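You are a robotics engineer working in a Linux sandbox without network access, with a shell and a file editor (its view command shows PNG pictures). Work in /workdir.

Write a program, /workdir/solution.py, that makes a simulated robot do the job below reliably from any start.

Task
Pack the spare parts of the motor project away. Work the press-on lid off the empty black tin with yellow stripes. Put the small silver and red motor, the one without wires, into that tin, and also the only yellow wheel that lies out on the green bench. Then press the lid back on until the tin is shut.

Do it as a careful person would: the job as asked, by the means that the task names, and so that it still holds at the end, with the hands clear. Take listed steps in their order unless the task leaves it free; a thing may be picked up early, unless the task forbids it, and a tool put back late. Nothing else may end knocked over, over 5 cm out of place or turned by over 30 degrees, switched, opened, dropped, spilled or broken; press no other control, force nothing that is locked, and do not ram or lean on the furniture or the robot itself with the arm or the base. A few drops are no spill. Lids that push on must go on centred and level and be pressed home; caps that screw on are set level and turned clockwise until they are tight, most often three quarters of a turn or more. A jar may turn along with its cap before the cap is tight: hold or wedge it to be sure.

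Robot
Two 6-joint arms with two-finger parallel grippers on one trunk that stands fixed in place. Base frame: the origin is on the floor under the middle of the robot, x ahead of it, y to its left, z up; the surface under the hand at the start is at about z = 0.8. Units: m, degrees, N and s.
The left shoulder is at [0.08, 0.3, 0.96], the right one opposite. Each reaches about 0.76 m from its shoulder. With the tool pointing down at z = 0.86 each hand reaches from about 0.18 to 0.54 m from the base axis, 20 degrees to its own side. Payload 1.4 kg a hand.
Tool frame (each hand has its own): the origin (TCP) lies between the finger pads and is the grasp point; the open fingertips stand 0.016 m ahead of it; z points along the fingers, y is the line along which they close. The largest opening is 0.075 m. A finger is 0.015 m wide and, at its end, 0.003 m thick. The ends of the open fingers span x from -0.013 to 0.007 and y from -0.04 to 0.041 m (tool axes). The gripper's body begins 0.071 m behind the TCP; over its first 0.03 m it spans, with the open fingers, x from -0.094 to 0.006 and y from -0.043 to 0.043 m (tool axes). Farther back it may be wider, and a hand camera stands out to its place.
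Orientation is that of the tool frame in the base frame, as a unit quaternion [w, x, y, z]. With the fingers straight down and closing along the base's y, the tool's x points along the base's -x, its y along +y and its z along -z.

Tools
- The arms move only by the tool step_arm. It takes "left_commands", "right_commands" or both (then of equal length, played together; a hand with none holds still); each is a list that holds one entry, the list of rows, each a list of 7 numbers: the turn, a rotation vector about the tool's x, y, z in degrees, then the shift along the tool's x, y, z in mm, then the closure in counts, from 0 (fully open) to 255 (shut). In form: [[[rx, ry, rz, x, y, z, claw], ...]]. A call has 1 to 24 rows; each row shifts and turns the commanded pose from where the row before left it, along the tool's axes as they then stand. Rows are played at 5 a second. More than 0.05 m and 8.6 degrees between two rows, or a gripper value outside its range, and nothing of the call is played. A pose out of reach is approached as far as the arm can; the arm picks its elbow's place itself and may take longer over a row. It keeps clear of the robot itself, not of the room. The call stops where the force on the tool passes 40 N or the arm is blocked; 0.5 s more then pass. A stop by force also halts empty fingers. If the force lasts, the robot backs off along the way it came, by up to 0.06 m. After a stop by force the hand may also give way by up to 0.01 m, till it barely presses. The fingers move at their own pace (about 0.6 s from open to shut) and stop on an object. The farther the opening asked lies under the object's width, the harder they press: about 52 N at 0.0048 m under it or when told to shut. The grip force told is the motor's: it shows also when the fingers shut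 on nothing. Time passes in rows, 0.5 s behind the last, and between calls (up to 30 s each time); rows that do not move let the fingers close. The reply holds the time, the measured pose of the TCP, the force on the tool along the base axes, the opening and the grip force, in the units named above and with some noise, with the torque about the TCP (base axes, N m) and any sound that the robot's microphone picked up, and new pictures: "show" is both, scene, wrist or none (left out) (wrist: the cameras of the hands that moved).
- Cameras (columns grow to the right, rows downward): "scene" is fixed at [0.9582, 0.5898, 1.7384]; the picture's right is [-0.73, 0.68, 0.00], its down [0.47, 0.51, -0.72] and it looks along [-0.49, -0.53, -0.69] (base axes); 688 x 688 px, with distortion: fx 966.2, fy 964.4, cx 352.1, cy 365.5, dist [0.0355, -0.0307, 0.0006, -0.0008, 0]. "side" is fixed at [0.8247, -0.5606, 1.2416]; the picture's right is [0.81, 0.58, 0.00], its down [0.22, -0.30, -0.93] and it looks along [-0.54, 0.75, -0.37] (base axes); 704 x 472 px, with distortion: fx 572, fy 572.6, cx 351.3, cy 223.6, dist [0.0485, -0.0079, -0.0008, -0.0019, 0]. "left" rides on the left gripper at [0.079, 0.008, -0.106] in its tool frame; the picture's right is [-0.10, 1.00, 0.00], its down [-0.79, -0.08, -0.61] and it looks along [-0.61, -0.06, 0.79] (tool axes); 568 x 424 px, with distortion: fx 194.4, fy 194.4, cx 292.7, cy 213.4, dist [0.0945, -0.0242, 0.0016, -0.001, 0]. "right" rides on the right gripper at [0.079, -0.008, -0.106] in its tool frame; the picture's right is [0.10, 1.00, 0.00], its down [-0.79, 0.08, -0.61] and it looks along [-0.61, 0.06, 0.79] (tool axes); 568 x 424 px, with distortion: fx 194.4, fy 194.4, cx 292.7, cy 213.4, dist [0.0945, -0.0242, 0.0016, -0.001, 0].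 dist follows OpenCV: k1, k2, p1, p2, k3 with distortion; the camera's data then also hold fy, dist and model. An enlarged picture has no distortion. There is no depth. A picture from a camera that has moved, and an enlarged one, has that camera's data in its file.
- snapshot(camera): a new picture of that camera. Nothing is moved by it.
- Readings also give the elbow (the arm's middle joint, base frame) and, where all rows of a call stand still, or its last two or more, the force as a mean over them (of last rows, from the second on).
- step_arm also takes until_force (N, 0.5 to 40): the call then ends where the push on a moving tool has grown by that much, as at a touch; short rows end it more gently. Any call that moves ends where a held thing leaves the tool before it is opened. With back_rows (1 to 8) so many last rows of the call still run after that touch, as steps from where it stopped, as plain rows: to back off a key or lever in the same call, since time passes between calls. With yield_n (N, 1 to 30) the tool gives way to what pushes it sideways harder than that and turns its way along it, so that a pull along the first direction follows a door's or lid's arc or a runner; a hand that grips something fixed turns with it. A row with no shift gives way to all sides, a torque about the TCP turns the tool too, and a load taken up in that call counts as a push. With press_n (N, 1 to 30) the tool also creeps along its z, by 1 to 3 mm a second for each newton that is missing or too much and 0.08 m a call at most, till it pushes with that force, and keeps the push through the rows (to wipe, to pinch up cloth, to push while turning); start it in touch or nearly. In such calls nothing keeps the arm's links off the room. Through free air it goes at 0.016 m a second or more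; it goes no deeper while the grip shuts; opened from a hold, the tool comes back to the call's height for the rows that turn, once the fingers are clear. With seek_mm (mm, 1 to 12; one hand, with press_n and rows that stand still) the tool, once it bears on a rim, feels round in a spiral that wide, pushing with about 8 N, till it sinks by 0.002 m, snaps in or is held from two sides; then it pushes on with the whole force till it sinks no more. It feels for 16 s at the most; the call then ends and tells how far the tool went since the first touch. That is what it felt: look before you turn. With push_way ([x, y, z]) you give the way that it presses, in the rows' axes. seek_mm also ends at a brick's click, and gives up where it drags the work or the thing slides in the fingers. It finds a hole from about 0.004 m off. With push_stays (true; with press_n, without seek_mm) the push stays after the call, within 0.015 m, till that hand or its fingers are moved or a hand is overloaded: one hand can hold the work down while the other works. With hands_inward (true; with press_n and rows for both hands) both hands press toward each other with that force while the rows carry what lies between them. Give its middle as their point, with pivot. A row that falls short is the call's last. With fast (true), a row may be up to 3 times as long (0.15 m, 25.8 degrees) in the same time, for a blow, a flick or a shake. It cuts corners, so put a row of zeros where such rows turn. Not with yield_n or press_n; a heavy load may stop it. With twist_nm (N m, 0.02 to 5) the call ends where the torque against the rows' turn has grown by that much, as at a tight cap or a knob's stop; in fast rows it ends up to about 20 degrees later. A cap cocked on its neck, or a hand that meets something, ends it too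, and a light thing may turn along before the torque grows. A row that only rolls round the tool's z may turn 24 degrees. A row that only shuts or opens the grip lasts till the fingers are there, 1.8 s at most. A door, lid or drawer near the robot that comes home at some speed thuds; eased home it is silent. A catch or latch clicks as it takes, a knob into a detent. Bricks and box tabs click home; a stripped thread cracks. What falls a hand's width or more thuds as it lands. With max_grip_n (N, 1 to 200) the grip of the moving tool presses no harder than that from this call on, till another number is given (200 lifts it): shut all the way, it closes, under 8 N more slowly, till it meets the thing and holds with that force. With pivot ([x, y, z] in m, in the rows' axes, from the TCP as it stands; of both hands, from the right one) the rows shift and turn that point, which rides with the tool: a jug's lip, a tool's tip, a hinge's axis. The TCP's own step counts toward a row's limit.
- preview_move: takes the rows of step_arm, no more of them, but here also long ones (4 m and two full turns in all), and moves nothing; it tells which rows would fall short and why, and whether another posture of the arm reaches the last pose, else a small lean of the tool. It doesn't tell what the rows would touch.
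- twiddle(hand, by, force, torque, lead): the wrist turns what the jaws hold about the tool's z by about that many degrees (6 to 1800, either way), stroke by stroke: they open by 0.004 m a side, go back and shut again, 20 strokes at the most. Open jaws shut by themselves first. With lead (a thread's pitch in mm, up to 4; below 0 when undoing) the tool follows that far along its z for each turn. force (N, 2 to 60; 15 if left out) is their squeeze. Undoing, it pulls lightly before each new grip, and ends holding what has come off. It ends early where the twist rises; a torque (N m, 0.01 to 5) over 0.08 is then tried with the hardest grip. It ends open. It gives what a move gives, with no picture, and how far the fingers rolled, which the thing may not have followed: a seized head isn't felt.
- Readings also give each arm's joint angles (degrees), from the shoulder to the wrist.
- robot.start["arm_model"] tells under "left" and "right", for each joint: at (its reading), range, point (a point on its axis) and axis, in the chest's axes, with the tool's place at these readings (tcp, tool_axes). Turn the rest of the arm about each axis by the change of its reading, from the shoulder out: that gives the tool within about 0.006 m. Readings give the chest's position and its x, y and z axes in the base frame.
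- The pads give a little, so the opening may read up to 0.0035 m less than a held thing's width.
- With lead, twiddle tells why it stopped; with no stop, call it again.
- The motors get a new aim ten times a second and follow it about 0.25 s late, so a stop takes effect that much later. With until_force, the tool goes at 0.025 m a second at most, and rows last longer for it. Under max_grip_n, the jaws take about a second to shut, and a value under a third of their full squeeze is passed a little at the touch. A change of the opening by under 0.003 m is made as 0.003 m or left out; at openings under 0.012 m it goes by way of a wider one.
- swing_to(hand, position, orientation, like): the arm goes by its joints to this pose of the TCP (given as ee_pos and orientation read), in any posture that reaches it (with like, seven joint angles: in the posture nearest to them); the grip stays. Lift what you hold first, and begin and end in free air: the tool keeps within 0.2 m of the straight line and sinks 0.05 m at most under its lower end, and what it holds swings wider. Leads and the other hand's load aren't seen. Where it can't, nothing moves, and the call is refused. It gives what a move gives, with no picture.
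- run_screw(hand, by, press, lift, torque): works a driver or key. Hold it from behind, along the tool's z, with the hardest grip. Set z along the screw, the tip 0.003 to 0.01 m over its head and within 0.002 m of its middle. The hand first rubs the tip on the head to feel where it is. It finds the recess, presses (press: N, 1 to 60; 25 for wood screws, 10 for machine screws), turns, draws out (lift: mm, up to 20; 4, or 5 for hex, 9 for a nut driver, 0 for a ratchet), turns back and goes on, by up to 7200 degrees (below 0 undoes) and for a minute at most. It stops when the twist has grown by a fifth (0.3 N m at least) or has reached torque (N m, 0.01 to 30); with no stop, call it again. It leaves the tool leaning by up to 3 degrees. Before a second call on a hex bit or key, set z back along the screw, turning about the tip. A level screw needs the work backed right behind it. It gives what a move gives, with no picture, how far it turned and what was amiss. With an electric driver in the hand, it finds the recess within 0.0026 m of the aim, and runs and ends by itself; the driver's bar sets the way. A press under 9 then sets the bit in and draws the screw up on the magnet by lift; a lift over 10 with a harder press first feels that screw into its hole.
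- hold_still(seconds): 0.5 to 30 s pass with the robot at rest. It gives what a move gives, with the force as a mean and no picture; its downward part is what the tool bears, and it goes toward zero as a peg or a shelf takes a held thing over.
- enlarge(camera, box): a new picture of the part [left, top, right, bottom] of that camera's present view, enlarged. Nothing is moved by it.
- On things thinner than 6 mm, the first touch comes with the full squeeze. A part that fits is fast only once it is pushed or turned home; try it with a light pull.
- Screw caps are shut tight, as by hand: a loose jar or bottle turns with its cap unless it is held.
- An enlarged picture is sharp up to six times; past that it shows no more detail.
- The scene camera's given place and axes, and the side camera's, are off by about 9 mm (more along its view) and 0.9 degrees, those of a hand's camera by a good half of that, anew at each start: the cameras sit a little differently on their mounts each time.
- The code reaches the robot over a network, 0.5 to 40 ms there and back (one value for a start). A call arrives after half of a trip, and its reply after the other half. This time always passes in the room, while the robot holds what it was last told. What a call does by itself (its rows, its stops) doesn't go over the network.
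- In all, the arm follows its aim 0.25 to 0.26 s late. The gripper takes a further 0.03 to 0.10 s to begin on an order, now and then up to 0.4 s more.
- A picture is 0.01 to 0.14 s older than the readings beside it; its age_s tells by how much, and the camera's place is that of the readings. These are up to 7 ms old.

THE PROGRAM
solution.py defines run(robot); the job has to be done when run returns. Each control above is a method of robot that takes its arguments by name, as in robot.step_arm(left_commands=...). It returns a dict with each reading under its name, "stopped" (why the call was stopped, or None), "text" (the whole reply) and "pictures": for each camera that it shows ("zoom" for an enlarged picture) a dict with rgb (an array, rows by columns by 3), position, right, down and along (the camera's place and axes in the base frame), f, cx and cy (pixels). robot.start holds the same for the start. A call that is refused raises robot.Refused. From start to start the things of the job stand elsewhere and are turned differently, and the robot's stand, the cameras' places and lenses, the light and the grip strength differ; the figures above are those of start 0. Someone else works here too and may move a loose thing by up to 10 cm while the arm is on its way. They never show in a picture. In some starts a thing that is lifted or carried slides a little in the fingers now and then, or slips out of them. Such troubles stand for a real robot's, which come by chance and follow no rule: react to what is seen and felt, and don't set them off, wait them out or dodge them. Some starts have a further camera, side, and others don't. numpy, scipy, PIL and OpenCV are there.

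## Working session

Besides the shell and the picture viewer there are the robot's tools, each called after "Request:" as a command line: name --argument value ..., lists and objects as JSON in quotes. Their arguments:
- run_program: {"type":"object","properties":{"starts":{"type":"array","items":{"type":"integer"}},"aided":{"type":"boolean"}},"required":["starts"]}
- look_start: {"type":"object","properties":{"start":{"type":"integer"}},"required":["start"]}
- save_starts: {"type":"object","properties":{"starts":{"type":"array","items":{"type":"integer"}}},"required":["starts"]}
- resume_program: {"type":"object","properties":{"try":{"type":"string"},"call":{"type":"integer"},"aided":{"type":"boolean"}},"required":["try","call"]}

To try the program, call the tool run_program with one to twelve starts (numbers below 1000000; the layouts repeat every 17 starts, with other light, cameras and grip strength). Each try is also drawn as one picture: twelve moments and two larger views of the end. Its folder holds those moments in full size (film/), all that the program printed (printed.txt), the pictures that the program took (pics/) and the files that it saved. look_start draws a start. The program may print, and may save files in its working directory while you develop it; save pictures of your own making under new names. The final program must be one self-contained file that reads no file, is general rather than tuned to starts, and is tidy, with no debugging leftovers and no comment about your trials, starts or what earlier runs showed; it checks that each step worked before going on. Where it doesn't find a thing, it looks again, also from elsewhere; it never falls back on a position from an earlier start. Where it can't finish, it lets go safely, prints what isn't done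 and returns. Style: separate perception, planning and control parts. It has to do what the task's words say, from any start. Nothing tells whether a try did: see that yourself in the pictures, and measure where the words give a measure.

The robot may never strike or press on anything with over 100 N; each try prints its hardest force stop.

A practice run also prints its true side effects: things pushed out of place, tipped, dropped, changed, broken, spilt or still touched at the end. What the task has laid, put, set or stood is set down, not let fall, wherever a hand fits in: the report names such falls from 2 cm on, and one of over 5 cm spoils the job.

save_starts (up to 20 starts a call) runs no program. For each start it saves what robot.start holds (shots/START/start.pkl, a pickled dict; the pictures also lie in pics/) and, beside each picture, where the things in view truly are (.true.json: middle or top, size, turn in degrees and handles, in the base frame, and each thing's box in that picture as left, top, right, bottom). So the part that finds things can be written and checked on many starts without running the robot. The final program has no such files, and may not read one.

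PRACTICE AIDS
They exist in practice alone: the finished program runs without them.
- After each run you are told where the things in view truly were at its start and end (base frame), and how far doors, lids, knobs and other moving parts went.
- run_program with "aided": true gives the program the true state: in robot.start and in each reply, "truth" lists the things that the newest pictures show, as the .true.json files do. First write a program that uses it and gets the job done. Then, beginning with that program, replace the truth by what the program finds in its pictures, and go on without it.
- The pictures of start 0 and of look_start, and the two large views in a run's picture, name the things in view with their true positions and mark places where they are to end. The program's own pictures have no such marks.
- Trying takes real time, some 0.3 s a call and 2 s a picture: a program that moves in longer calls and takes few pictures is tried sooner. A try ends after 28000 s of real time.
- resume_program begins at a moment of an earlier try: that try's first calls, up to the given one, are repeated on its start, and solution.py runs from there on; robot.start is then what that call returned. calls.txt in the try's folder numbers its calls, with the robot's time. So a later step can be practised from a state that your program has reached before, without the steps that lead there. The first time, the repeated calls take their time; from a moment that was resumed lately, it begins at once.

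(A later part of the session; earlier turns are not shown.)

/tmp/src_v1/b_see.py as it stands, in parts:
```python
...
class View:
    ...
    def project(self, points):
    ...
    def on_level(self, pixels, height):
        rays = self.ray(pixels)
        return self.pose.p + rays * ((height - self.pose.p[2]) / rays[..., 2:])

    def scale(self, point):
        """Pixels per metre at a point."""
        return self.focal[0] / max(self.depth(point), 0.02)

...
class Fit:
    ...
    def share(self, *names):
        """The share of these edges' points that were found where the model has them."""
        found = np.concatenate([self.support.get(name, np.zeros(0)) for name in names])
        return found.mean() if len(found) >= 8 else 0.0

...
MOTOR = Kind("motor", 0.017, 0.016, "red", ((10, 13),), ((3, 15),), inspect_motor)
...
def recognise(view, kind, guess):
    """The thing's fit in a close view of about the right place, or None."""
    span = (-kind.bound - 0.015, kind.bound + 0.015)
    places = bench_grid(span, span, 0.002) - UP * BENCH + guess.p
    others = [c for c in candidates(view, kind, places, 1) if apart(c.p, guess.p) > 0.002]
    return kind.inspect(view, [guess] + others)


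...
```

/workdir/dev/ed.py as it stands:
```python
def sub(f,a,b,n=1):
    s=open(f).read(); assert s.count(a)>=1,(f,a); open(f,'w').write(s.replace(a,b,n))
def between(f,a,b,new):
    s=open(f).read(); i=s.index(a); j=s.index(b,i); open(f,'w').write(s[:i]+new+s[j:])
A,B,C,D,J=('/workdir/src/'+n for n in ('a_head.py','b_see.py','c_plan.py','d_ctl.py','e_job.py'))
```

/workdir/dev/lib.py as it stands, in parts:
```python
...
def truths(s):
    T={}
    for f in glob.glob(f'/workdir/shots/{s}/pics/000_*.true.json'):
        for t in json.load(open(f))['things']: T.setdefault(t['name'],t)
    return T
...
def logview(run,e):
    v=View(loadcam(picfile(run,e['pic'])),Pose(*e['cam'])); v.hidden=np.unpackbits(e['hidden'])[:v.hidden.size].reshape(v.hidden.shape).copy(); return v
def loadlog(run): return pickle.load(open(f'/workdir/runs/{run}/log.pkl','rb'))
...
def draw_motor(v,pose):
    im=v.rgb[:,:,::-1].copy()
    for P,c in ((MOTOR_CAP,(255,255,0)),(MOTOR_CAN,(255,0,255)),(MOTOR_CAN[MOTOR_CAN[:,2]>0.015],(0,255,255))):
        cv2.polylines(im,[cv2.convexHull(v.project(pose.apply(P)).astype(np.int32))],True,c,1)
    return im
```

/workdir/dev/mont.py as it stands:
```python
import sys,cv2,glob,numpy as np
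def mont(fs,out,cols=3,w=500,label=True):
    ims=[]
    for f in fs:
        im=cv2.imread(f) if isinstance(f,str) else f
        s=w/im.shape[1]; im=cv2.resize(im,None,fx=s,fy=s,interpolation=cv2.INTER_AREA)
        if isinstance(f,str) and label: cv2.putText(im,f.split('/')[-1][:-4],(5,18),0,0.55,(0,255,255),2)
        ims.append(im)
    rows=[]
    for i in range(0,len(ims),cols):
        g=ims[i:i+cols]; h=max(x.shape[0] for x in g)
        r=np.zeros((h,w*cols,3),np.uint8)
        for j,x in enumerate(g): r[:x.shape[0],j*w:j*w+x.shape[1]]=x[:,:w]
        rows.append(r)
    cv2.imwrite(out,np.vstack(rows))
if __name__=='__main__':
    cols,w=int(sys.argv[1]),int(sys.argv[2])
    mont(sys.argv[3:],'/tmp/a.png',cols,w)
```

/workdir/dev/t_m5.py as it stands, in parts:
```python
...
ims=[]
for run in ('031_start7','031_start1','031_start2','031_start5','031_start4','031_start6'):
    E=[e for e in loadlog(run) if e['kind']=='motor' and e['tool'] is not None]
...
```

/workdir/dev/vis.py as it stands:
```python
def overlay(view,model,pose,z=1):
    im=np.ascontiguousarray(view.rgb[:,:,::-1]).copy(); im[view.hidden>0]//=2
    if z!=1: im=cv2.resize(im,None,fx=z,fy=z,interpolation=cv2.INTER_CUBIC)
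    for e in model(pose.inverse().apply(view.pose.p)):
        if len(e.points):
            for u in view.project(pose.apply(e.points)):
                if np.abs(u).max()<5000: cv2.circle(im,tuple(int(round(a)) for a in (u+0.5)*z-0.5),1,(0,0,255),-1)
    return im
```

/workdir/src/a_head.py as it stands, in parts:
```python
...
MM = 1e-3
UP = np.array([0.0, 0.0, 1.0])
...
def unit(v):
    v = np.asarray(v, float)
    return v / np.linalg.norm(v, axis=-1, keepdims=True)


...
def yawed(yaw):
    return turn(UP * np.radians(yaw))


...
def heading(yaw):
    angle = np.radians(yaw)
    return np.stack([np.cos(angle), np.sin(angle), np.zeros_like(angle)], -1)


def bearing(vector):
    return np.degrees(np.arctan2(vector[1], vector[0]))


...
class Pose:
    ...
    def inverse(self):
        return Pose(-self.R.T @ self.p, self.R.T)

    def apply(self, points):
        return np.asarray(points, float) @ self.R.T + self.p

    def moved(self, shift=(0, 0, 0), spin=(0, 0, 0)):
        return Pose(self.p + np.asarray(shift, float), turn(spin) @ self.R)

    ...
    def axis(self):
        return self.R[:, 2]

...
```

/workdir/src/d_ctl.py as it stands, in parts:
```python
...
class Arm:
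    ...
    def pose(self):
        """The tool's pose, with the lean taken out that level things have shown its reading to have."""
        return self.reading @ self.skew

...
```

View /tmp/a.png

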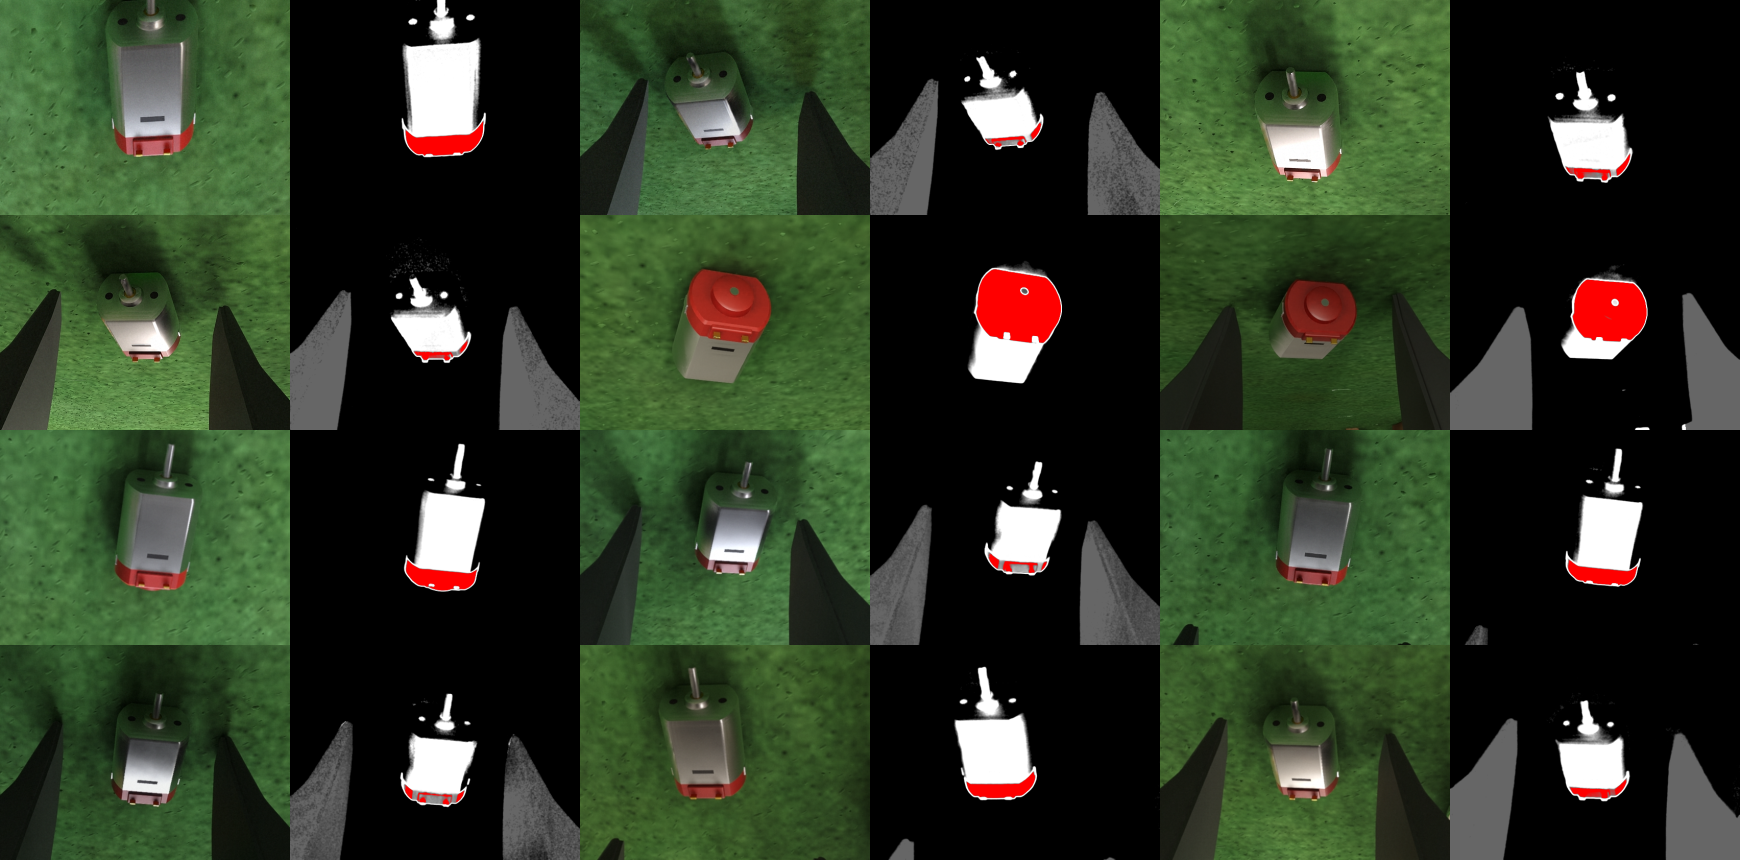

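```bash
cd /workdir; cp -r src /tmp/src_v2; PYTHONPATH=dev python3 - <<'E'
from ed import *
between(B,'def motor_slice','@dataclass(frozen=True)\nclass Kind','''def prism(ends, radius, angles):
    """Corners of a part of the motor, whose x runs from the shaft to the red cap; angles go round that axis."""
    angles = np.radians(angles)
    return np.array([[x, radius * np.cos(a), 7.6 + radius * np.sin(a)] for x in ends for a in angles]) * MM


FLATTED = (-50, -25, 0, 25, 50, 130, 155, 180, 205, 230)
MOTOR_CAN = prism((-12.5, 7.5), 10, FLATTED)
MOTOR_CAP = prism((7.5, 12.5), 10, FLATTED)
MOTOR_ROOF = prism((-12.5, 7.5), 10, (34, 50, 130, 146))
MOTOR_NOSE = prism((-14.3, -12.5), 3, range(0, 360, 45)), prism((-21.5, -12.5), 1.3, range(0, 360, 60))


def inspect_motor(view, guesses):
    """Match the motor's red cap, roof and shaft as regions; its sides only mirror the bench."""
    return max(filter(None, (match_motor(view, guess) for guess in guesses)), key=lambda f: f.quality, default=None)


def match_motor(view, guess):
    pixels, zoom = 112, 1.6 / MM / view.scale(guess.p)
    corner = view.project(guess.p + UP * 0.008) - pixels / 2 / zoom
    warp = np.array([[zoom, 0, -zoom * corner[0]], [0, zoom, -zoom * corner[1]]])
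    seen = 1 - view.hidden.astype(np.float32)
    red, yellow, solid, seen = (cv2.warpAffine(m * seen, warp, (pixels, pixels))
                                for m in (view.maps["red"], view.maps["yellow"], 1 - view.maps["green"], 1))
    if red.sum() < 25:
        return None

    def region(pose, corners):
        hull = cv2.convexHull(((view.project(pose.apply(corners)) - corner) * zoom * 16).astype(np.int32))
        return cv2.fillConvexPoly(np.zeros((pixels, pixels), np.uint8), hull, 255, cv2.LINE_8, 4) / np.float32(255) * seen

    def regions(pose):
        eye, clear = pose.inverse().apply(view.pose.p), 1 - region(pose, MOTOR_CAN)
        cap = region(pose, MOTOR_CAP) * (clear if eye[0] < 0.0075 else 1)
        nose = np.maximum(*(region(pose, part) for part in MOTOR_NOSE)) * (clear if eye[0] > -0.0125 else 1)
        return cap, np.max([cap, nose, region(pose, MOTOR_ROOF)], 0)

    def score(pose):
        cap, whole = regions(pose)
        return ((cap * (2.5 * red - 1)).sum() + (whole * (2 * solid - 1)).sum()) / 1000 - 0.02 * ((pose.p[2] - guess.p[2]) / 0.01) ** 2

    patch = np.array([red.sum(0), red.sum(1)]) @ np.arange(pixels) / red.sum() / zoom + corner
    start = view.on_level(patch, guess.p[2] + 0.012) - UP * 0.012
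    best = max((Pose(start - heading(yaw) * 0.010, yawed(yaw)) for yaw in range(0, 360, 15)), key=score)
    away, level = unit(start - view.pose.p) * 4, score(best)
    for step in np.array([2, 1, 0.5, 0.25]) * MM:
        for _ in range(8):
            moves = [(way * step, 0 * UP) for way in (best.R[:, 0], best.R[:, 1], away)]
            moves += [(best.R[:, 1] * step * pivot, UP * step * 60) for pivot in (-0.6, 0)]
            trials = [best.moved(sign * shift, sign * spin) for shift, spin in moves for sign in (-1, 1)]
            scores = [score(trial) for trial in trials]
            if max(scores) <= level:
                break
            best, level = trials[np.argmax(scores)], max(scores)
    cap, whole = regions(best)
    near = cv2.dilate(whole, np.ones((15, 15), np.uint8))
    cap_match, outline = (np.minimum(a, b * near).sum() / (np.maximum(a, b * near).sum() + 1) for a, b in ((cap, red), (whole, solid)))
    fit = Fit(best, {"cap": np.full(8, cap_match), "outline": np.full(8, outline)})
    fit.support["y"] = np.full(8, (cap * yellow).sum() / (cap.sum() + 1))  #D
    return fit if cap_match > 0.3 and outline > 0.5 and cap_match + outline > 1.05 and (cap * yellow).sum() < 0.3 * cap.sum() else None


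''')
E
cd dev; python3 - <<'E'
import re
s=open('lib.py').read()
s=s.replace("(MOTOR_CAN[MOTOR_CAN[:,2]>0.015],(0,255,255))","(MOTOR_ROOF,(0,255,255)),(MOTOR_NOSE[0],(0,255,255)),(MOTOR_NOSE[1],(0,255,255))")
open('lib.py','w').write(s)
E
cat > t_m6.py <<'E'
from lib import *
import time
ims=[]
for run in ('031_start7','031_start1','031_start2','031_start5','031_start4','031_start6'):
    E=[e for e in loadlog(run) if e['kind']=='motor']
    for i,e in enumerate(E[:16]):
        v=logview(run,e); g=Pose(*e['guess']); t=time.time(); f=recognise(v,MOTOR,g); t=time.time()-t
        print(run,e['pic'],e['side'],(g.p*1000).round(),'old',e['fit'] and (e['fit'][0]*1000).round(),'new',f and (f.pose.p*1000).round(),f and round(bearing(f.pose.R[:,0])),f and {k:round(f.share(k),2) for k in f.support},'%.2fs'%t)
        if f and i in (0,1,3,4):
            im=draw_motor(v,f.pose); cv2.putText(im,'%s %d'%(run[-1],e['pic']),(5,20),0,0.6,(255,255,255),2); ims.append(im)
mont(ims,'/tmp/a.png',6,290)
E
python3 t_m6.py
```

```text
031_start7 8 None [515. -96. 800.] old [513. -96. 793.] new [514. -96. 794.] 91 {'cap': np.float32(0.88), 'outline': np.float32(0.9), 'y': np.float32(0.29)} 0.07s
031_start7 24 right [513. -96. 793.] old [519. -71. 786.] new [518. -78. 794.] 87 {'cap': np.float32(0.87), 'outline': np.float32(0.88), 'y': np.float32(0.17)} 0.13s
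031_start7 25 right [519. -71. 786.] old [515. -83. 797.] new [515. -84. 799.] 87 {'cap': np.float32(0.83), 'outline': np.float32(0.89), 'y': np.float32(0.22)} 0.16s
031_start7 26 right [515. -83. 797.] old None new [513. -93. 807.] 87 {'cap': np.float32(0.5), 'outline': np.float32(0.84), 'y': np.float32(0.13)} 0.18s
031_start7 28 None [518. -72. 800.] old None new [513. -93. 806.] 87 {'cap': np.float32(0.49), 'outline': np.float32(0.85), 'y': np.float32(0.15)} 0.11s
031_start7 30 None [512. -84. 800.] old [514. -96. 794.] new [513. -96. 793.] 92 {'cap': np.float32(0.89), 'outline': np.float32(0.79), 'y': np.float32(0.29)} 0.13s
031_start7 31 right [514. -96. 794.] old [518. -78. 794.] new [517. -82. 799.] 87 {'cap': np.float32(0.87), 'outline': np.float32(0.88), 'y': np.float32(0.18)} 0.13s
031_start7 32 right [518. -78. 794.] old [517. -78. 795.] new [514. -87. 803.] 86 {'cap': np.float32(0.81), 'outline': np.float32(0.86), 'y': np.float32(0.18)} 0.14s
031_start7 33 right [517. -78. 795.] old [516. -77. 796.] new [513. -87. 803.] 87 {'cap': np.float32(0.65), 'outline': np.float32(0.83), 'y': np.float32(0.16)} 0.15s
031_start7 34 right [516. -77. 796.] old [517. -76. 797.] new [513. -90. 804.] 87 {'cap': np.float32(0.6), 'outline': np.float32(0.8), 'y': np.float32(0.12)} 0.16s
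031_start7 35 right [511. -96. 808.] old None new [514. -95. 807.] 86 {'cap': np.float32(0.4), 'outline': np.float32(0.8), 'y': np.float32(0.14)} 0.14s
031_start7 37 None [518. -72. 800.] old None new [513. -96. 807.] 86 {'cap': np.float32(0.44), 'outline': np.float32(0.8), 'y': np.float32(0.12)} 0.16s
031_start7 39 None [515. -93. 800.] old [514. -96. 794.] new [515. -95. 797.] 92 {'cap': np.float32(0.87), 'outline': np.float32(0.9), 'y': np.float32(0.29)} 0.14s
031_start7 40 right [514. -96. 794.] old [518. -84. 797.] new [518. -86. 800.] 88 {'cap': np.float32(0.86), 'outline': np.float32(0.88), 'y': np.float32(0.21)} 0.11s
031_start7 41 right [518. -84. 797.] old [515. -86. 801.] new [515. -87. 803.] 87 {'cap': np.float32(0.8), 'outline': np.float32(0.86), 'y': np.float32(0.2)} 0.11s
031_start7 42 right [515. -86. 801.] old [519. -75. 796.] new [515. -88. 804.] 86 {'cap': np.float32(0.68), 'outline': np.float32(0.82), 'y': np.float32(0.17)} 0.14s
031_start1 8 None [527. -90. 800.] old [ 526. -101.  789.] new None None None 0.16s
031_start1 31 right [ 526. -101.  789.] old [514. -89. 785.] new [514. -90. 786.] 89 {'cap': np.float32(0.79), 'outline': np.float32(0.86), 'y': np.float32(0.29)} 0.11s
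031_start1 32 right [514. -89. 785.] old [516. -79. 788.] new [516. -83. 790.] 90 {'cap': np.float32(0.6), 'outline': np.float32(0.79), 'y': np.float32(0.26)} 0.14s
031_start1 33 right [516. -79. 788.] old [518. -71. 788.] new [517. -89. 795.] 90 {'cap': np.float32(0.58), 'outline': np.float32(0.78), 'y': np.float32(0.24)} 0.15s
031_start1 34 right [518. -71. 788.] old [522. -67. 789.] new [520. -81. 794.] 90 {'cap': np.float32(0.48), 'outline': np.float32(0.65), 'y': np.float32(0.17)} 0.16s
031_start1 35 right [514. -96. 800.] old None new None None None 0.20s
031_start1 37 None [629. -45. 800.] old None new None None None 0.17s
031_start1 38 None [647. -21. 800.] old None new None None None 0.15s
031_start1 40 None [527. -90. 800.] old [ 526. -102.  788.] new None None None 0.17s
031_start1 41 right [ 526. -102.  788.] old [514. -85. 780.] new None None None 0.11s
031_start1 42 right [514. -85. 780.] old [517. -73. 785.] new None None None 0.17s
031_start1 43 right [517. -73. 785.] old [520. -62. 785.] new [516. -92. 797.] 90 {'cap': np.float32(0.55), 'outline': np.float32(0.79), 'y': np.float32(0.27)} 0.22s
031_start1 44 right [520. -62. 785.] old [522. -60. 787.] new [518. -86. 796.] 90 {'cap': np.float32(0.51), 'outline': np.float32(0.72), 'y': np.float32(0.29)} 0.26s
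031_start1 45 right [514. -94. 799.] old [515. -94. 788.] new None None None 0.16s
031_start1 46 right [515. -94. 788.] old [517. -84. 787.] new None None None 0.15s
031_start1 47 right [517. -84. 787.] old [517. -78. 788.] new None None None 0.14s
031_start2 11 None [458. -96. 800.] old [458. -96. 796.] new None None None 0.11s
031_start2 25 left [458. -96. 796.] old [ 468. -117.  795.] new None None None 0.18s
031_start2 26 left [ 468. -117.  795.] old [ 464. -114.  801.] new None None None 0.17s
031_start2 27 left [ 464. -114.  801.] old [ 464. -113.  802.] new None None None 0.16s
031_start2 28 left [ 464. -113.  802.] old [ 465. -112.  804.] new None None None 0.15s
031_start2 29 left [ 462. -102.  807.] old [ 467. -113.  804.] new None None None 0.23s
031_start2 30 left [458. -88. 813.] old [ 467. -114.  803.] new None None None 0.22s
031_start2 31 left [454. -72. 819.] old [460. -93. 809.] new None None None 0.25s
031_start2 32 left [ 462. -100.  808.] old [ 467. -114.  797.] new None None None 0.14s
031_start2 33 left [ 467. -114.  797.] old [ 464. -115.  800.] new None None None 0.17s
031_start2 34 left [ 464. -115.  800.] old [ 464. -114.  802.] new None None None 0.21s
031_start2 35 left [ 464. -114.  802.] old [ 465. -111.  804.] new None None None 0.14s
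031_start2 36 left [ 462. -103.  807.] old [ 466. -112.  804.] new None None None 0.15s
031_start2 40 left [462. 170. 799.] old None new None None None 0.00s
031_start5 8 None [ 410. -105.  800.] old [ 413. -106.  798.] new [ 413. -105.  797.] 90 {'cap': np.float32(0.71), 'outline': np.float32(0.86), 'y': np.float32(0.29)} 0.05s
031_start5 27 right [ 413. -106.  798.] old [429. -85. 792.] new [428. -82. 789.] 93 {'cap': np.float32(0.82), 'outline': np.float32(0.88), 'y': np.float32(0.24)} 0.17s
031_start5 28 right [429. -85. 792.] old [427. -85. 790.] new [427. -84. 790.] 93 {'cap': np.float32(0.85), 'outline': np.float32(0.88), 'y': np.float32(0.21)} 0.15s
031_start5 29 right [427. -85. 790.] old [420. -79. 790.] new [420. -81. 794.] 93 {'cap': np.float32(0.84), 'outline': np.float32(0.9), 'y': np.float32(0.2)} 0.15s
031_start5 30 right [420. -79. 790.] old [418. -74. 788.] new [419. -81. 797.] 93 {'cap': np.float32(0.74), 'outline': np.float32(0.89), 'y': np.float32(0.16)} 0.14s
031_start5 31 right [418. -74. 788.] old [417. -69. 784.] new [418. -80. 797.] 93 {'cap': np.float32(0.76), 'outline': np.float32(0.88), 'y': np.float32(0.15)} 0.13s
031_start5 32 right [421. -89. 808.] old [420. -88. 803.] new [419. -83. 798.] 92 {'cap': np.float32(0.48), 'outline': np.float32(0.89), 'y': np.float32(0.19)} 0.07s
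031_start5 33 right [422. -93. 808.] old [419. -80. 794.] new [420. -82. 797.] 92 {'cap': np.float32(0.5), 'outline': np.float32(0.89), 'y': np.float32(0.17)} 0.13s
031_start5 37 None [554.  12. 800.] old None new [566.  12. 807.] -66 {'cap': np.float32(0.51), 'outline': np.float32(0.61), 'y': np.float32(0.17)} 0.15s
031_start5 39 None [ 698. -480.  800.] old None new None None None 0.18s
031_start5 41 None [659.  75. 800.] old None new None None None 0.14s
031_start5 43 None [695.  60. 800.] old None new None None None 0.21s
031_start5 45 None [554.  12. 800.] old None new [567.  11. 811.] -68 {'cap': np.float32(0.5), 'outline': np.float32(0.6), 'y': np.float32(0.16)} 0.16s
031_start5 46 None [218. -99. 800.] old None new None None None 0.13s
031_start5 47 None [221. -66. 800.] old None new None None None 0.11s
031_start5 49 None [ 698. -480.  800.] old None new None None None 0.17s
031_start4 8 None [ 413. -135.  800.] old [ 413. -136.  797.] new [ 413. -135.  797.] 90 {'cap': np.float32(0.78), 'outline': np.float32(0.86), 'y': np.float32(0.29)} 0.06s
031_start4 43 right [ 413. -136.  797.] old [ 417. -138.  791.] new [ 417. -137.  789.] 90 {'cap': np.float32(0.83), 'outline': np.float32(0.82), 'y': np.float32(0.3)} 0.07s
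031_start4 44 right [ 417. -138.  791.] old [ 415. -137.  786.] new [ 416. -141.  791.] 90 {'cap': np.float32(0.85), 'outline': np.float32(0.84), 'y': np.float32(0.25)} 0.13s
031_start4 45 right [ 415. -137.  786.] old [ 414. -141.  792.] new [ 414. -141.  792.] 90 {'cap': np.float32(0.8), 'outline': np.float32(0.84), 'y': np.float32(0.2)} 0.14s
031_start4 46 right [ 414. -141.  792.] old [ 415. -143.  794.] new [ 415. -144.  795.] 90 {'cap': np.float32(0.72), 'outline': np.float32(0.86), 'y': np.float32(0.19)} 0.15s
031_start4 47 right [ 415. -150.  801.] old [ 415. -141.  792.] new [ 415. -144.  796.] 90 {'cap': np.float32(0.52), 'outline': np.float32(0.86), 'y': np.float32(0.22)} 0.14s
031_start4 51 right [372.  68. 809.] old None new None None None 0.01s
031_start6 8 None [ 476. -102.  800.] old [ 479. -102.  798.] new None None None 0.09s
031_start6 42 right [ 479. -102.  798.] old [460. -94. 788.] new None None None 0.13s
031_start6 43 right [460. -94. 788.] old [465. -96. 786.] new None None None 0.13s
031_start6 44 right [465. -96. 786.] old [467. -95. 786.] new None None None 0.12s
031_start6 45 right [467. -95. 786.] old [468. -89. 783.] new None None None 0.15s
031_start6 46 right [ 465. -111.  799.] old [ 465. -112.  798.] new None None None 0.12s
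031_start6 50 right [380. -70. 794.] old None new None None None 0.01s
```

View /tmp/a.png

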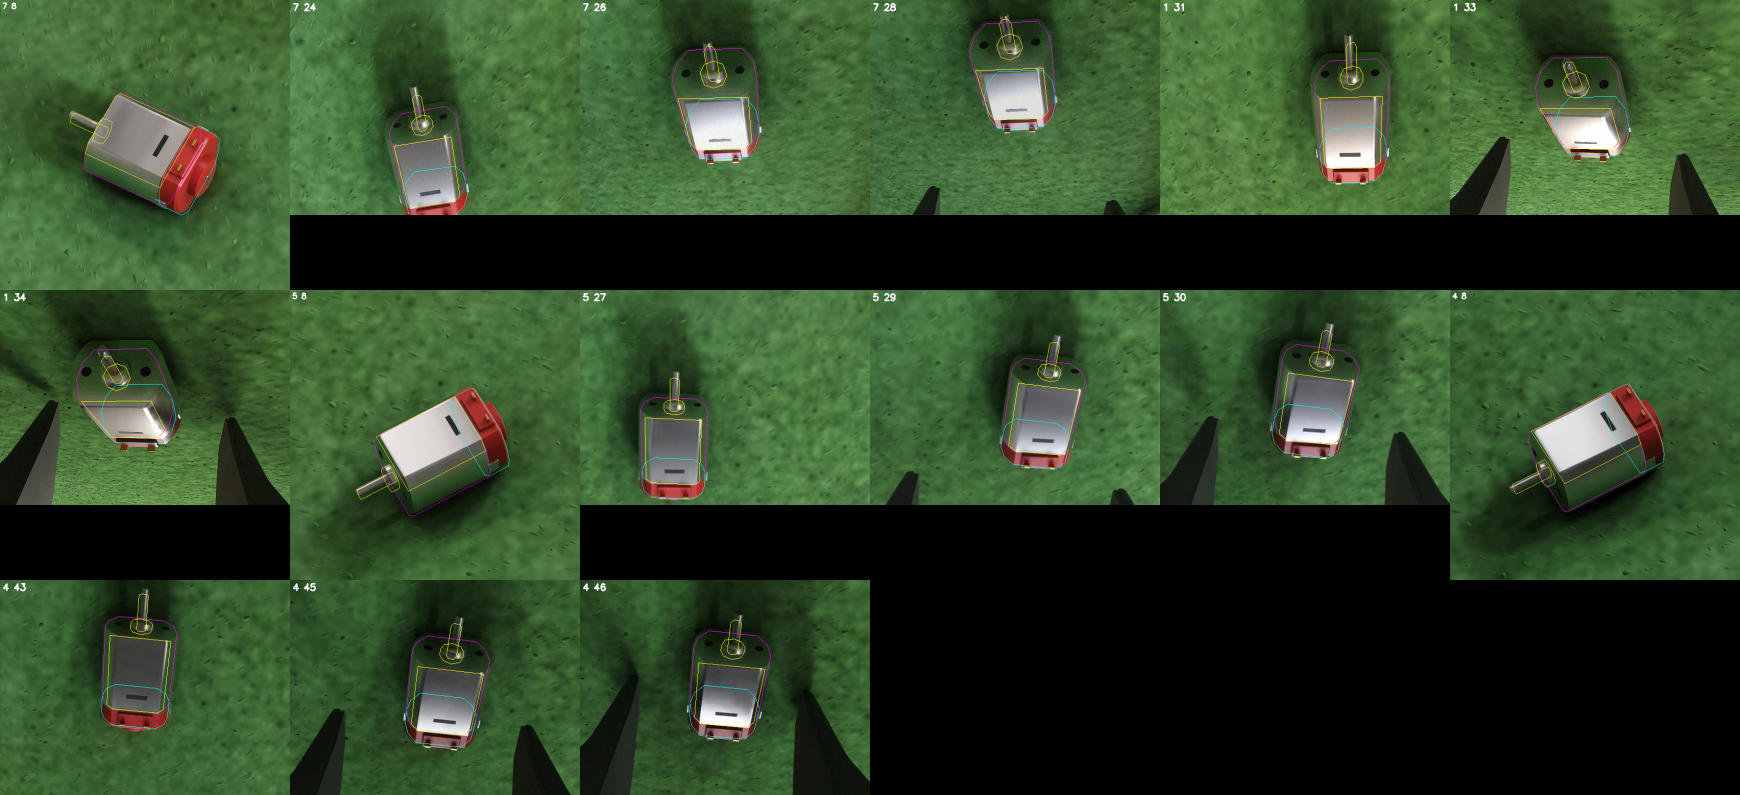

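```bash
cd /workdir; PYTHONPATH=dev python3 - <<'E'
from ed import *
sub(B,'''    red, yellow, solid, seen = (cv2.warpAffine(m * seen, warp, (pixels, pixels))
                                for m in (view.maps["red"], view.maps["yellow"], 1 - view.maps["green"], 1))
''','''    red, solid, seen = (cv2.warpAffine(m * seen, warp, (pixels, pixels)) for m in (view.maps["red"], 1 - view.maps["green"], 1))
''')
between(B,'    fit.support["y"]','\n\n\n@dataclass(frozen=True)\nclass Kind','    return fit if ACCEPT(cap_match, outline) else None')
sub(B,'(34, 50, 130, 146)','(39, 50, 130, 141)')
E
cd dev; grep -h "floor" ../runs/031_start{7,1,2,5,4,6}/printed.txt | tr '\n' ' '; cat > t_m6.py <<'E'
from lib import *
import lib
lib.ACCEPT=lambda c,o:True
ims=[]
for run in ('031_start7','031_start1','031_start2','031_start5','031_start4','031_start6'):
    E=[e for e in loadlog(run) if e['kind']=='motor']
    seen=[]
    for i,e in enumerate(E):
        g=Pose(*e['guess'])
        if i>16:
            key=(tuple((g.p*50).round()),tuple((e['cam'][0]*20).round()))
            if key in seen: continue
            seen.append(key)
        if not e['fit']: g.p[2]=0.8
        else: g=Pose(*e['fit']); sight=g.p-e['cam'][0]; g.p=e['cam'][0]+sight*(0.8-e['cam'][0][2])/sight[2]
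        v=logview(run,e); f=recognise(v,MOTOR,g)
        if f is None: continue
        print(run[-1],e['pic'],e['side'],'old',e['fit'] and (e['fit'][0]*1000).round(),'new',(f.pose.p*1000).round(),round(bearing(f.pose.R[:,0])),[round(float(f.share(k)),2) for k in f.support])
        if not e['fit'] and f.quality>0.42:
            im=draw_motor(v,f.pose); cv2.putText(im,'%s %d %.2f %.2f'%(run[-1],e['pic'],f.share('cap'),f.share('outline')),(5,40),0,1.3,(255,255,255),3); ims.append(im)
mont(ims[:32],'/tmp/a.png',8,220)
E
python3 t_m6.py | awk 'NR<=90'
```

```text
[98]   floor 12.1 [111]   floor -0.1 [134]   floor 12.0 [147]   floor 0.4 [190]   floor 2.0 [203]   floor -0.5 [243]   floor -0.8 [187]   floor 12.1 [199]   floor -0.3 [221]   floor 14.7 [238]   floor 11.5 [250]   floor 0.9 [260]   floor 0.5 [296]   floor 1.1 [306]   floor -0.1 [346]   floor -1.8 [72]   floor 5.0 [81]   floor 5.8 [88]   floor 5.9 [104]   floor -11.4 [125]   floor 5.0 [138]   floor 0.6 [174]   floor 0.5 [209]   floor -1.9 [108]   floor 20.3 [118]   floor -0.3 [128]   floor 2.3 [345]   floor 9.0 [356]   floor 0.3 [392]   floor 0.8 [428]   floor -1.1 [329]   floor 13.1 [338]   floor -0.2 [375]   floor 1.4 [422]   floor -2.3 7 8 None old [513. -96. 793.] new [514. -96. 795.] 92 [0.88, 0.91]
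7 24 right old [519. -71. 786.] new [517. -83. 800.] 87 [0.87, 0.87]
7 25 right old [515. -83. 797.] new [514. -88. 803.] 87 [0.86, 0.89]
7 26 right old None new [513. -95. 808.] 87 [0.51, 0.81]
7 28 None old None new [513. -97. 809.] 87 [0.47, 0.83]
7 30 None old [514. -96. 794.] new [516. -95. 799.] 91 [0.89, 0.8]
7 31 right old [518. -78. 794.] new [517. -84. 801.] 87 [0.87, 0.88]
7 32 right old [517. -78. 795.] new [513. -91. 805.] 87 [0.86, 0.83]
7 33 right old [516. -77. 796.] new [512. -91. 805.] 87 [0.64, 0.81]
7 34 right old [517. -76. 797.] new [512. -94. 806.] 87 [0.59, 0.78]
7 35 right old None new [513. -96. 807.] 86 [0.43, 0.75]
7 37 None old None new [514. -93. 806.] 86 [0.43, 0.74]
7 39 None old [514. -96. 794.] new [516. -94. 800.] 90 [0.87, 0.9]
7 40 right old [518. -84. 797.] new [518. -88. 802.] 87 [0.86, 0.87]
7 41 right old [515. -86. 801.] new [514. -90. 804.] 87 [0.81, 0.83]
7 42 right old [519. -75. 796.] new [513. -93. 806.] 87 [0.68, 0.8]
7 43 right old [516. -74. 796.] new [512. -92. 806.] 87 [0.6, 0.79]
7 44 right old [515. -92. 805.] new [513. -95. 807.] 85 [0.55, 0.75]
1 8 None old [ 526. -101.  789.] new [526. -95. 795.] 90 [0.91, 0.92]
1 31 right old [514. -89. 785.] new [514. -95. 792.] 90 [0.87, 0.84]
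1 32 right old [516. -79. 788.] new [515. -91. 795.] 91 [0.63, 0.78]
1 33 right old [518. -71. 788.] new [517. -90. 795.] 90 [0.55, 0.72]
1 34 right old [522. -67. 789.] new [517. -92. 798.] 89 [0.6, 0.67]
1 35 right old None new [518. -88. 795.] 91 [0.32, 0.59]
1 37 None old None new [623. -38. 807.] -72 [0.43, 0.55]
1 38 None old None new [620. -41. 808.] -67 [0.43, 0.57]
1 40 None old [ 526. -102.  788.] new [526. -98. 792.] 90 [0.91, 0.92]
1 41 right old [514. -85. 780.] new [514. -96. 792.] 90 [0.86, 0.84]
1 42 right old [517. -73. 785.] new [516. -92. 795.] 92 [0.57, 0.78]
1 43 right old [520. -62. 785.] new [516. -92. 797.] 90 [0.49, 0.74]
1 44 right old [522. -60. 787.] new [517. -90. 797.] 90 [0.62, 0.69]
1 45 right old [515. -94. 788.] new [515. -97. 792.] 89 [0.84, 0.87]
1 46 right old [517. -84. 787.] new [516. -93. 795.] 90 [0.72, 0.82]
1 47 right old [517. -78. 788.] new [516. -91. 796.] 91 [0.6, 0.79]
1 48 right old [519. -78. 790.] new [517. -91. 797.] 90 [0.61, 0.77]
1 49 right old [516. -89. 795.] new [517. -92. 797.] 90 [0.46, 0.74]
2 11 None old [458. -96. 796.] new [459. -97. 797.] 90 [0.8, 0.83]
2 25 left old [ 468. -117.  795.] new [ 465. -111.  802.] 89 [0.93, 0.94]
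2 26 left old [ 464. -114.  801.] new [ 463. -110.  804.] 89 [0.93, 0.93]
2 27 left old [ 464. -113.  802.] new [ 463. -109.  804.] 91 [0.93, 0.93]
2 28 left old [ 465. -112.  804.] new [ 463. -108.  805.] 91 [0.93, 0.93]
2 29 left old [ 467. -113.  804.] new [ 465. -108.  806.] 92 [0.92, 0.92]
2 30 left old [ 467. -114.  803.] new [ 465. -108.  805.] 88 [0.92, 0.9]
2 31 left old [460. -93. 809.] new [ 465. -107.  806.] 91 [0.92, 0.91]
2 32 left old [ 467. -114.  797.] new [ 466. -111.  801.] 90 [0.93, 0.94]
2 33 left old [ 464. -115.  800.] new [ 463. -110.  804.] 91 [0.93, 0.94]
2 34 left old [ 464. -114.  802.] new [ 462. -109.  804.] 91 [0.93, 0.94]
2 35 left old [ 465. -111.  804.] new [ 463. -107.  806.] 89 [0.92, 0.94]
2 36 left old [ 466. -112.  804.] new [ 464. -107.  806.] 93 [0.92, 0.92]
5 8 None old [ 413. -106.  798.] new [ 416. -106.  803.] 90 [0.69, 0.83]
5 27 right old [429. -85. 792.] new [428. -84. 792.] 92 [0.84, 0.9]
5 28 right old [427. -85. 790.] new [427. -86. 794.] 93 [0.86, 0.89]
5 29 right old [420. -79. 790.] new [420. -84. 797.] 93 [0.82, 0.89]
5 30 right old [418. -74. 788.] new [420. -84. 799.] 93 [0.71, 0.89]
5 31 right old [417. -69. 784.] new [418. -82. 798.] 93 [0.76, 0.86]
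5 32 right old [420. -88. 803.] new [420. -85. 800.] 93 [0.53, 0.87]
5 33 right old [419. -80. 794.] new [420. -85. 799.] 93 [0.53, 0.86]
5 37 None old None new [562.  14. 801.] -60 [0.5, 0.62]
5 39 None old None new [ 728. -532.  798.] 106 [0.38, 0.53]
5 41 None old None new [658.  70. 805.] 150 [0.39, 0.72]
5 43 None old None new [648.  62. 820.] 177 [0.33, 0.69]
5 45 None old None new [562.  15. 800.] -60 [0.51, 0.62]
5 46 None old None new [ 215. -105.  807.] 135 [0.02, 0.41]
5 47 None old None new [212. -74. 804.] 134 [0.01, 0.4]
5 49 None old None new [ 729. -533.  798.] 106 [0.38, 0.53]
5 50 None old None new [678.  37. 804.] 160 [0.35, 0.56]
5 51 None old None new [669.  45. 809.] 163 [0.36, 0.55]
5 53 None old None new [659.  69. 804.] 153 [0.36, 0.73]
5 54 None old None new [651.  77. 811.] 151 [0.45, 0.73]
5 55 None old None new [ 479. -283.  807.] -119 [0.06, 0.34]
5 57 None old None new [638.  62. 824.] 177 [0.33, 0.7]
5 58 None old None new [646.  62. 822.] 177 [0.33, 0.68]
5 59 None old None new [640.  61. 819.] 174 [0.36, 0.72]
5 61 None old None new [565.  10. 806.] -63 [0.51, 0.62]
5 63 None old None new [678.  37. 804.] 153 [0.33, 0.64]
5 65 None old None new [563.  18. 811.] -94 [0.34, 0.46]
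5 67 None old None new [ 618. -276.  808.] -93 [0.44, 0.51]
5 70 None old None new [212. -97. 804.] 135 [0.01, 0.41]
5 71 None old None new [ 215. -120.  805.] 120 [0.01, 0.38]
5 74 None old None new [ 729. -533.  798.] 106 [0.38, 0.53]
5 75 None old None new [563.   4. 811.] -138 [0.39, 0.45]
5 78 None old None new [639.  56. 810.] 180 [0.31, 0.71]
5 79 None old None new [639.  56. 809.] 178 [0.31, 0.73]
5 82 None old None new [ 615. -277.  811.] -93 [0.42, 0.44]
5 83 None old None new [ 643. -484.  821.] -80 [0.16, 0.41]
5 89 None old None new [ 695. -449.  802.] -71 [0.07, 0.46]
5 91 None old None new [557.   9. 820.] -108 [0.46, 0.57]
5 94 None old None new [373. -76. 803.] -168 [0.02, 0.43]
5 95 None old None new [ 308. -126.  807.] 168 [0.04, 0.45]
5 99 None old None new [670.  42. 806.] 158 [0.33, 0.57]
```

View /tmp/a.png

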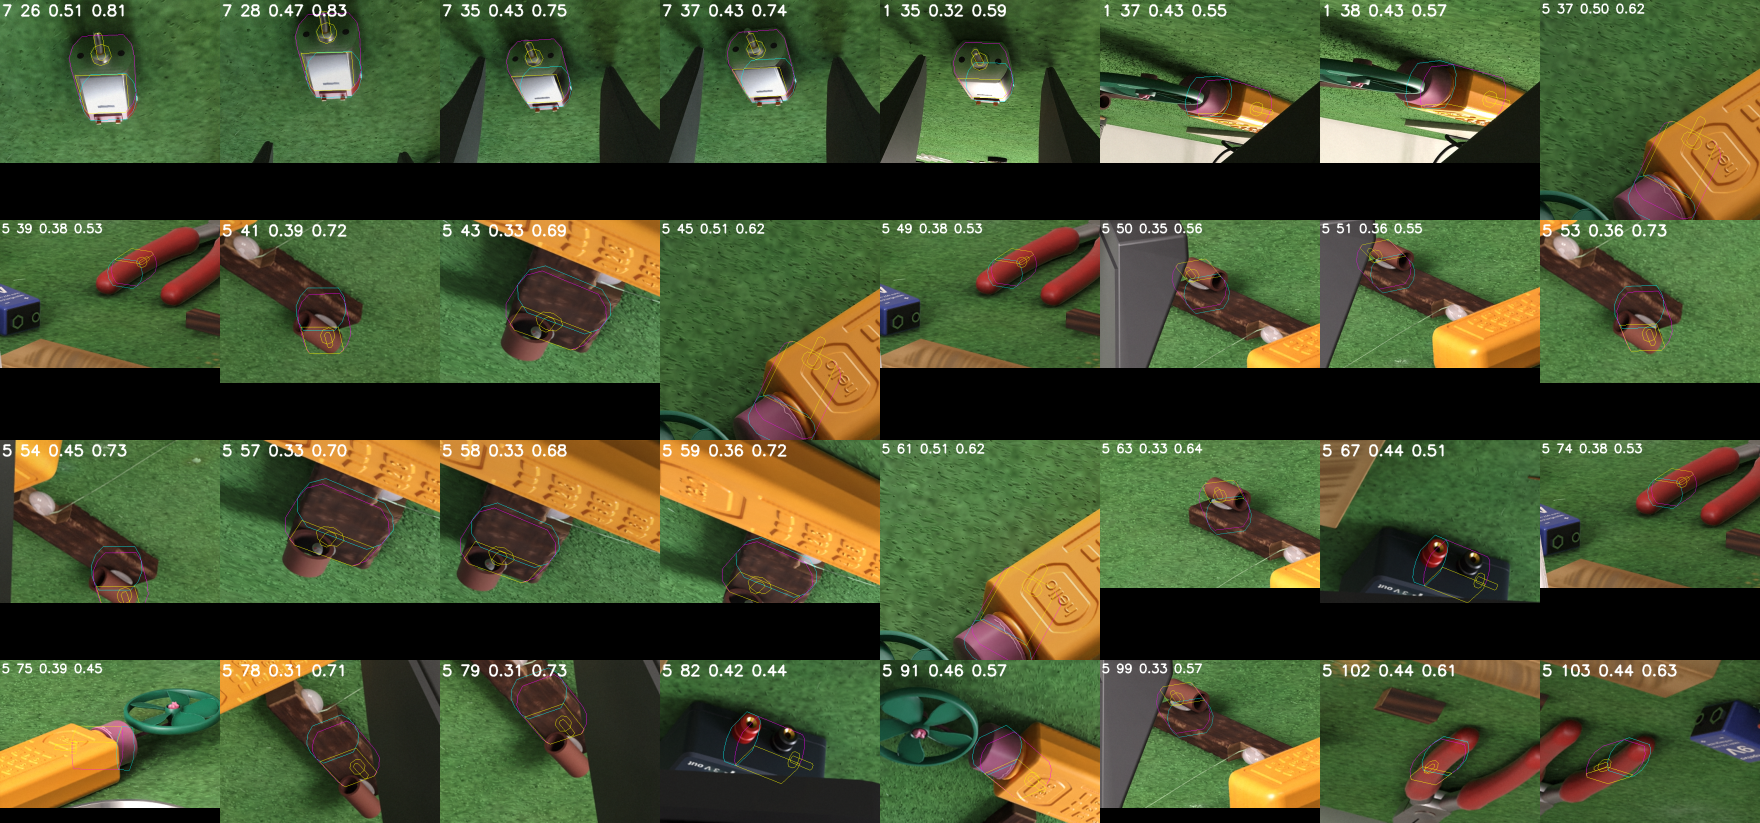

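```bash
cd /workdir/dev; python3 - <<'E'
from lib import *
import collections
c=collections.defaultdict(list)
for s in range(17):
    for n,t in truths(s).items():
        if 'centre' in t: c[n].append(t['centre'])
for n,v in sorted(c.items(),key=lambda kv:-len(kv[1])):
    v=np.array(v); print(len(v),n,v.min(0),v.max(0))
E
cat ../runs/033_start0/printed.txt | grep -v see | head -60
```

```text
17 empty wax polish tin [ 0.338 -0.05   0.835] [0.481 0.175 0.835]
17 spare motor [ 0.415 -0.152  0.808] [ 0.515 -0.052  0.808]
17 push-on toy wheel [0.281 0.12  0.803] [0.561 0.326 0.803]
17 lolly stick [0.503 0.425 0.801] [0.603 0.525 0.801]
17 lid [ 0.338 -0.05   0.873] [0.481 0.175 0.873]
17 wired motor [ 0.575 -0.223  0.808] [ 0.675 -0.123  0.808]
17 hot glue stick [0.579 0.381 0.803] [0.679 0.481 0.803]
17 sawn pine block [ 0.6   -0.385  0.81 ] [ 0.7   -0.285  0.81 ]
14 white motor lead [ 0.564 -0.252  0.809] [ 0.664 -0.152  0.809]
14 wood offcut [ 0.53  -0.47   0.804] [ 0.675 -0.34   0.805]
14 red push-in terminal [ 0.657 -0.259  0.809] [ 0.757 -0.209  0.809]
13 blue motor lead [ 0.583 -0.256  0.809] [ 0.683 -0.156  0.809]
8 black push-in terminal [ 0.657 -0.241  0.809] [ 0.757 -0.191  0.809]
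6 toy phone bottle [0.568 0.047 0.81 ] [0.668 0.097 0.81 ]
3 red spare motor shaft [ 0.415 -0.171  0.807] [ 0.465 -0.121  0.807]
3 battery box switch [ 0.676 -0.25   0.83 ] [ 0.776 -0.25   0.83 ]
2 white motor lead end [ 0.602 -0.229  0.801] [ 0.652 -0.179  0.801]
1 ringed propeller [ 0.669 -0.083  0.816] [ 0.669 -0.083  0.816]
1 wired motor shaft [ 0.675 -0.154  0.807] [ 0.675 -0.154  0.807]
1 blue motor lead end [ 0.642 -0.187  0.801] [ 0.642 -0.187  0.801]
1 sanding block [ 0.56  -0.53   0.815] [ 0.56  -0.53   0.815]
[3] calibrate left [-0.9 -1.  -0.9] [-0.    0.1  -0.66]
[4] calibrate right [-7.7 -1.6  0.7] [-0.02  0.05 -0.1 ]
[14] engage tin left Stance(yaw=-30, tilt=20, ahead=0.0, merit=np.float64(45.317328506145444)) [0.46 0.03 0.8 ]
[19]   line_up tin h 94.6 err [ 0.2 -2.6 -0.6] [-0.4  0.1  0.3]
[25]   line_up tin h 79.7 err [0.7 0.5 1.3] [ 0.2 -0.2  0. ]
[39]   line_up tin h 71.7 err [-0.2  1.4 -1.4] [ 0.1  0.  -0.2]
[44]   line_up tin h 70.5 err [ 0.2  0.9 -0.2] [-0.1  0.  -0.1]
[51]   pry w 70.2 push 70.2 full 69.1 tip 69.1 tip 69.1 tip 69.1 tip 68.8 
[63]   line_up tin h 70.8 err [-0.7  1.1 -0.7] [ 0.1  0.2 -0.2]
[66]   pry w 70.2 push 70.6 full 69.8 pop
[67]   pry relatched popsnap
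[76]   line_up tin h 69.9 err [-7.4 -0.5 -0. ] [ 0.2 -0.2 -0.1]
[82]   line_up tin h 69.7 err [0.5 0.  0.2] [ 0.  -0.5  0.1]
[85]   pry w 70.2 push 70.9 full 69.1 pop
[89] OPEN True held tilt 18.56527252828556
[90]   lid in hand [-3.52 -1.24 15.08] 1.3062248593052777
[90] engage tin left Stance(yaw=-40, tilt=20, ahead=0.0, merit=np.float64(45.98993955039779)) [0.45 0.03 0.8 ]
[93]   lid in hand [-3.81 -0.93 15.27] 0.7722482990032867
[96]   line_up tin h 101.1 err [ 0.8  0.3 -2. ] [-0.2  0.1 -0.2]
[99]   line_up tin h 80.7 err [ 0.  -0.6  0.4] [0.  0.3 0.2]
[100]   lid in hand [-3.49 -0.89 15.31] 0.12641385104615854
[108]     touch z [-0.2 -1.8 -3.3 -3.4 -3.6] xy [ 0.1 -0.3] [ 0.1 -1.1] eased [ 0.4 -0.7 -2.9]
[108]   seated [ 0.4  -0.7  72.13] 0.0691
[111]   before press [ 0.46 -0.55  0.74]
[122]     touch z [ 2.1 -0.1 -4.3 -4.5 -4.6] xy [ 0.9 -0.6] [ 1.  -0.4] eased [ 1.1 -0.2 -4.2]
[123]   press 12 
[124]   press 18 snap
[127] RECLOSED snap
[127] engage tin left Stance(yaw=-40, tilt=20, ahead=0.0, merit=np.float64(45.989448271436)) [0.45 0.03 0.8 ]
[133]   line_up tin h 94.0 err [ 0.  -0.1 -0. ] [0.1 0.1 0.1]
[136]   line_up tin h 80.2 err [-0.1 -0.2  0.8] [0.1 0.1 0.2]
[139]   line_up tin h 70.4 err [ 0.   0.5 -0.1] [0.  0.2 0.2]
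[142]   pry w 70.6 push 70.9 full 70.6 
[149]   line_up tin h 70.9 err [-0.7 -0.6  0.1] [-0.  -0.1 -0.2]
[156]   pry w 70.2 push 70.2 full 68.8 tip 68.8 tip 68.8 tip 68.8 tip 68.8 
[163]   line_up tin h 71.8 err [ 1.1 -2.  -1. ] [-0.1  0.3  0. ]
[172]   line_up tin h 71.4 err [-0.7 -0.5 -0.6] [0.  0.3 0.2]
[179]   pry w 69.8 push 69.8 full 69.1 tip 69.1 tip 69.1 tip 69.1 tip 68.8 
[188]   line_up tin h 70.4 err [-0.9  0.2  0.2] [-0.1 -0.   0. ]
[195]   pry w 69.8 push 69.8 full 69.1 tip 69.1 tip 69.1 tip 69.1 tip 69.1 
[202]   line_up tin h 70.3 err [ 3.  -0.4  0.1] [-0.2  0.4  0.2]
[209]   line_up tin h 70.0 err [0.6 0.4 0.4] [-0.1 -0.1  0.2]
[213]   pry w 70.2 push 70.6 full 68.8 tip 68.4 pop
[217] OPEN True held tilt 23.57856639212136
[218]   lid in hand [-3.02 -0.73 15.52] 0.34804385203692
[218] engage tin left Stance(yaw=-40, tilt=20, ahead=0.0, merit=np.float64(45.99142024003135)) [0.44 0.02 0.8 ]
[222]   lid in hand [-3.3  -0.84 15.11] 2.580204550379829
[225]   line_up tin h 100.0 err [-1.2  1.4 -1.1] [ 0.2 -0.2  0.1]
[229]   line_up tin h 82.1 err [-0.5  1.  -1.2] [ 0. -0. -0.]
[230]   lid in hand [-3.08 -0.84 15.79] 0.038448901072062405
[247]     touch z [ 2.  -0.1 -2.2 -3.1 -3.2] xy [ 1.1 -1.1] [ 0.9 -1.4] eased [ 0.8 -1.7 -2.6]
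[247]   seated [ 0.74 -1.73 72.42] 0.0684
[250]   before press [ 0.3  -0.38  0.84]
[260]     touch z [ 1.3 -1.6 -3.4 -3.6 -3.7] xy [ 0.5 -0.6] [ 1.2 -0.3] eased [-0.   0.  -1.7]
[261]   press 12 
[262]   press 18 snap
[265] RECLOSED snap
[265] engage tin left Stance(yaw=-40, tilt=20, ahead=0.0, merit=np.float64(45.99105777189953)) [0.45 0.02 0.8 ]
[271]   line_up tin h 94.8 err [ 0.4 -1.6 -0.8] [ 0.   0.4 -0.4]
[273]   line_up tin h 82.6 err [-0.1 -1.7 -1.6] [-0.1  0.5 -0.3]
```

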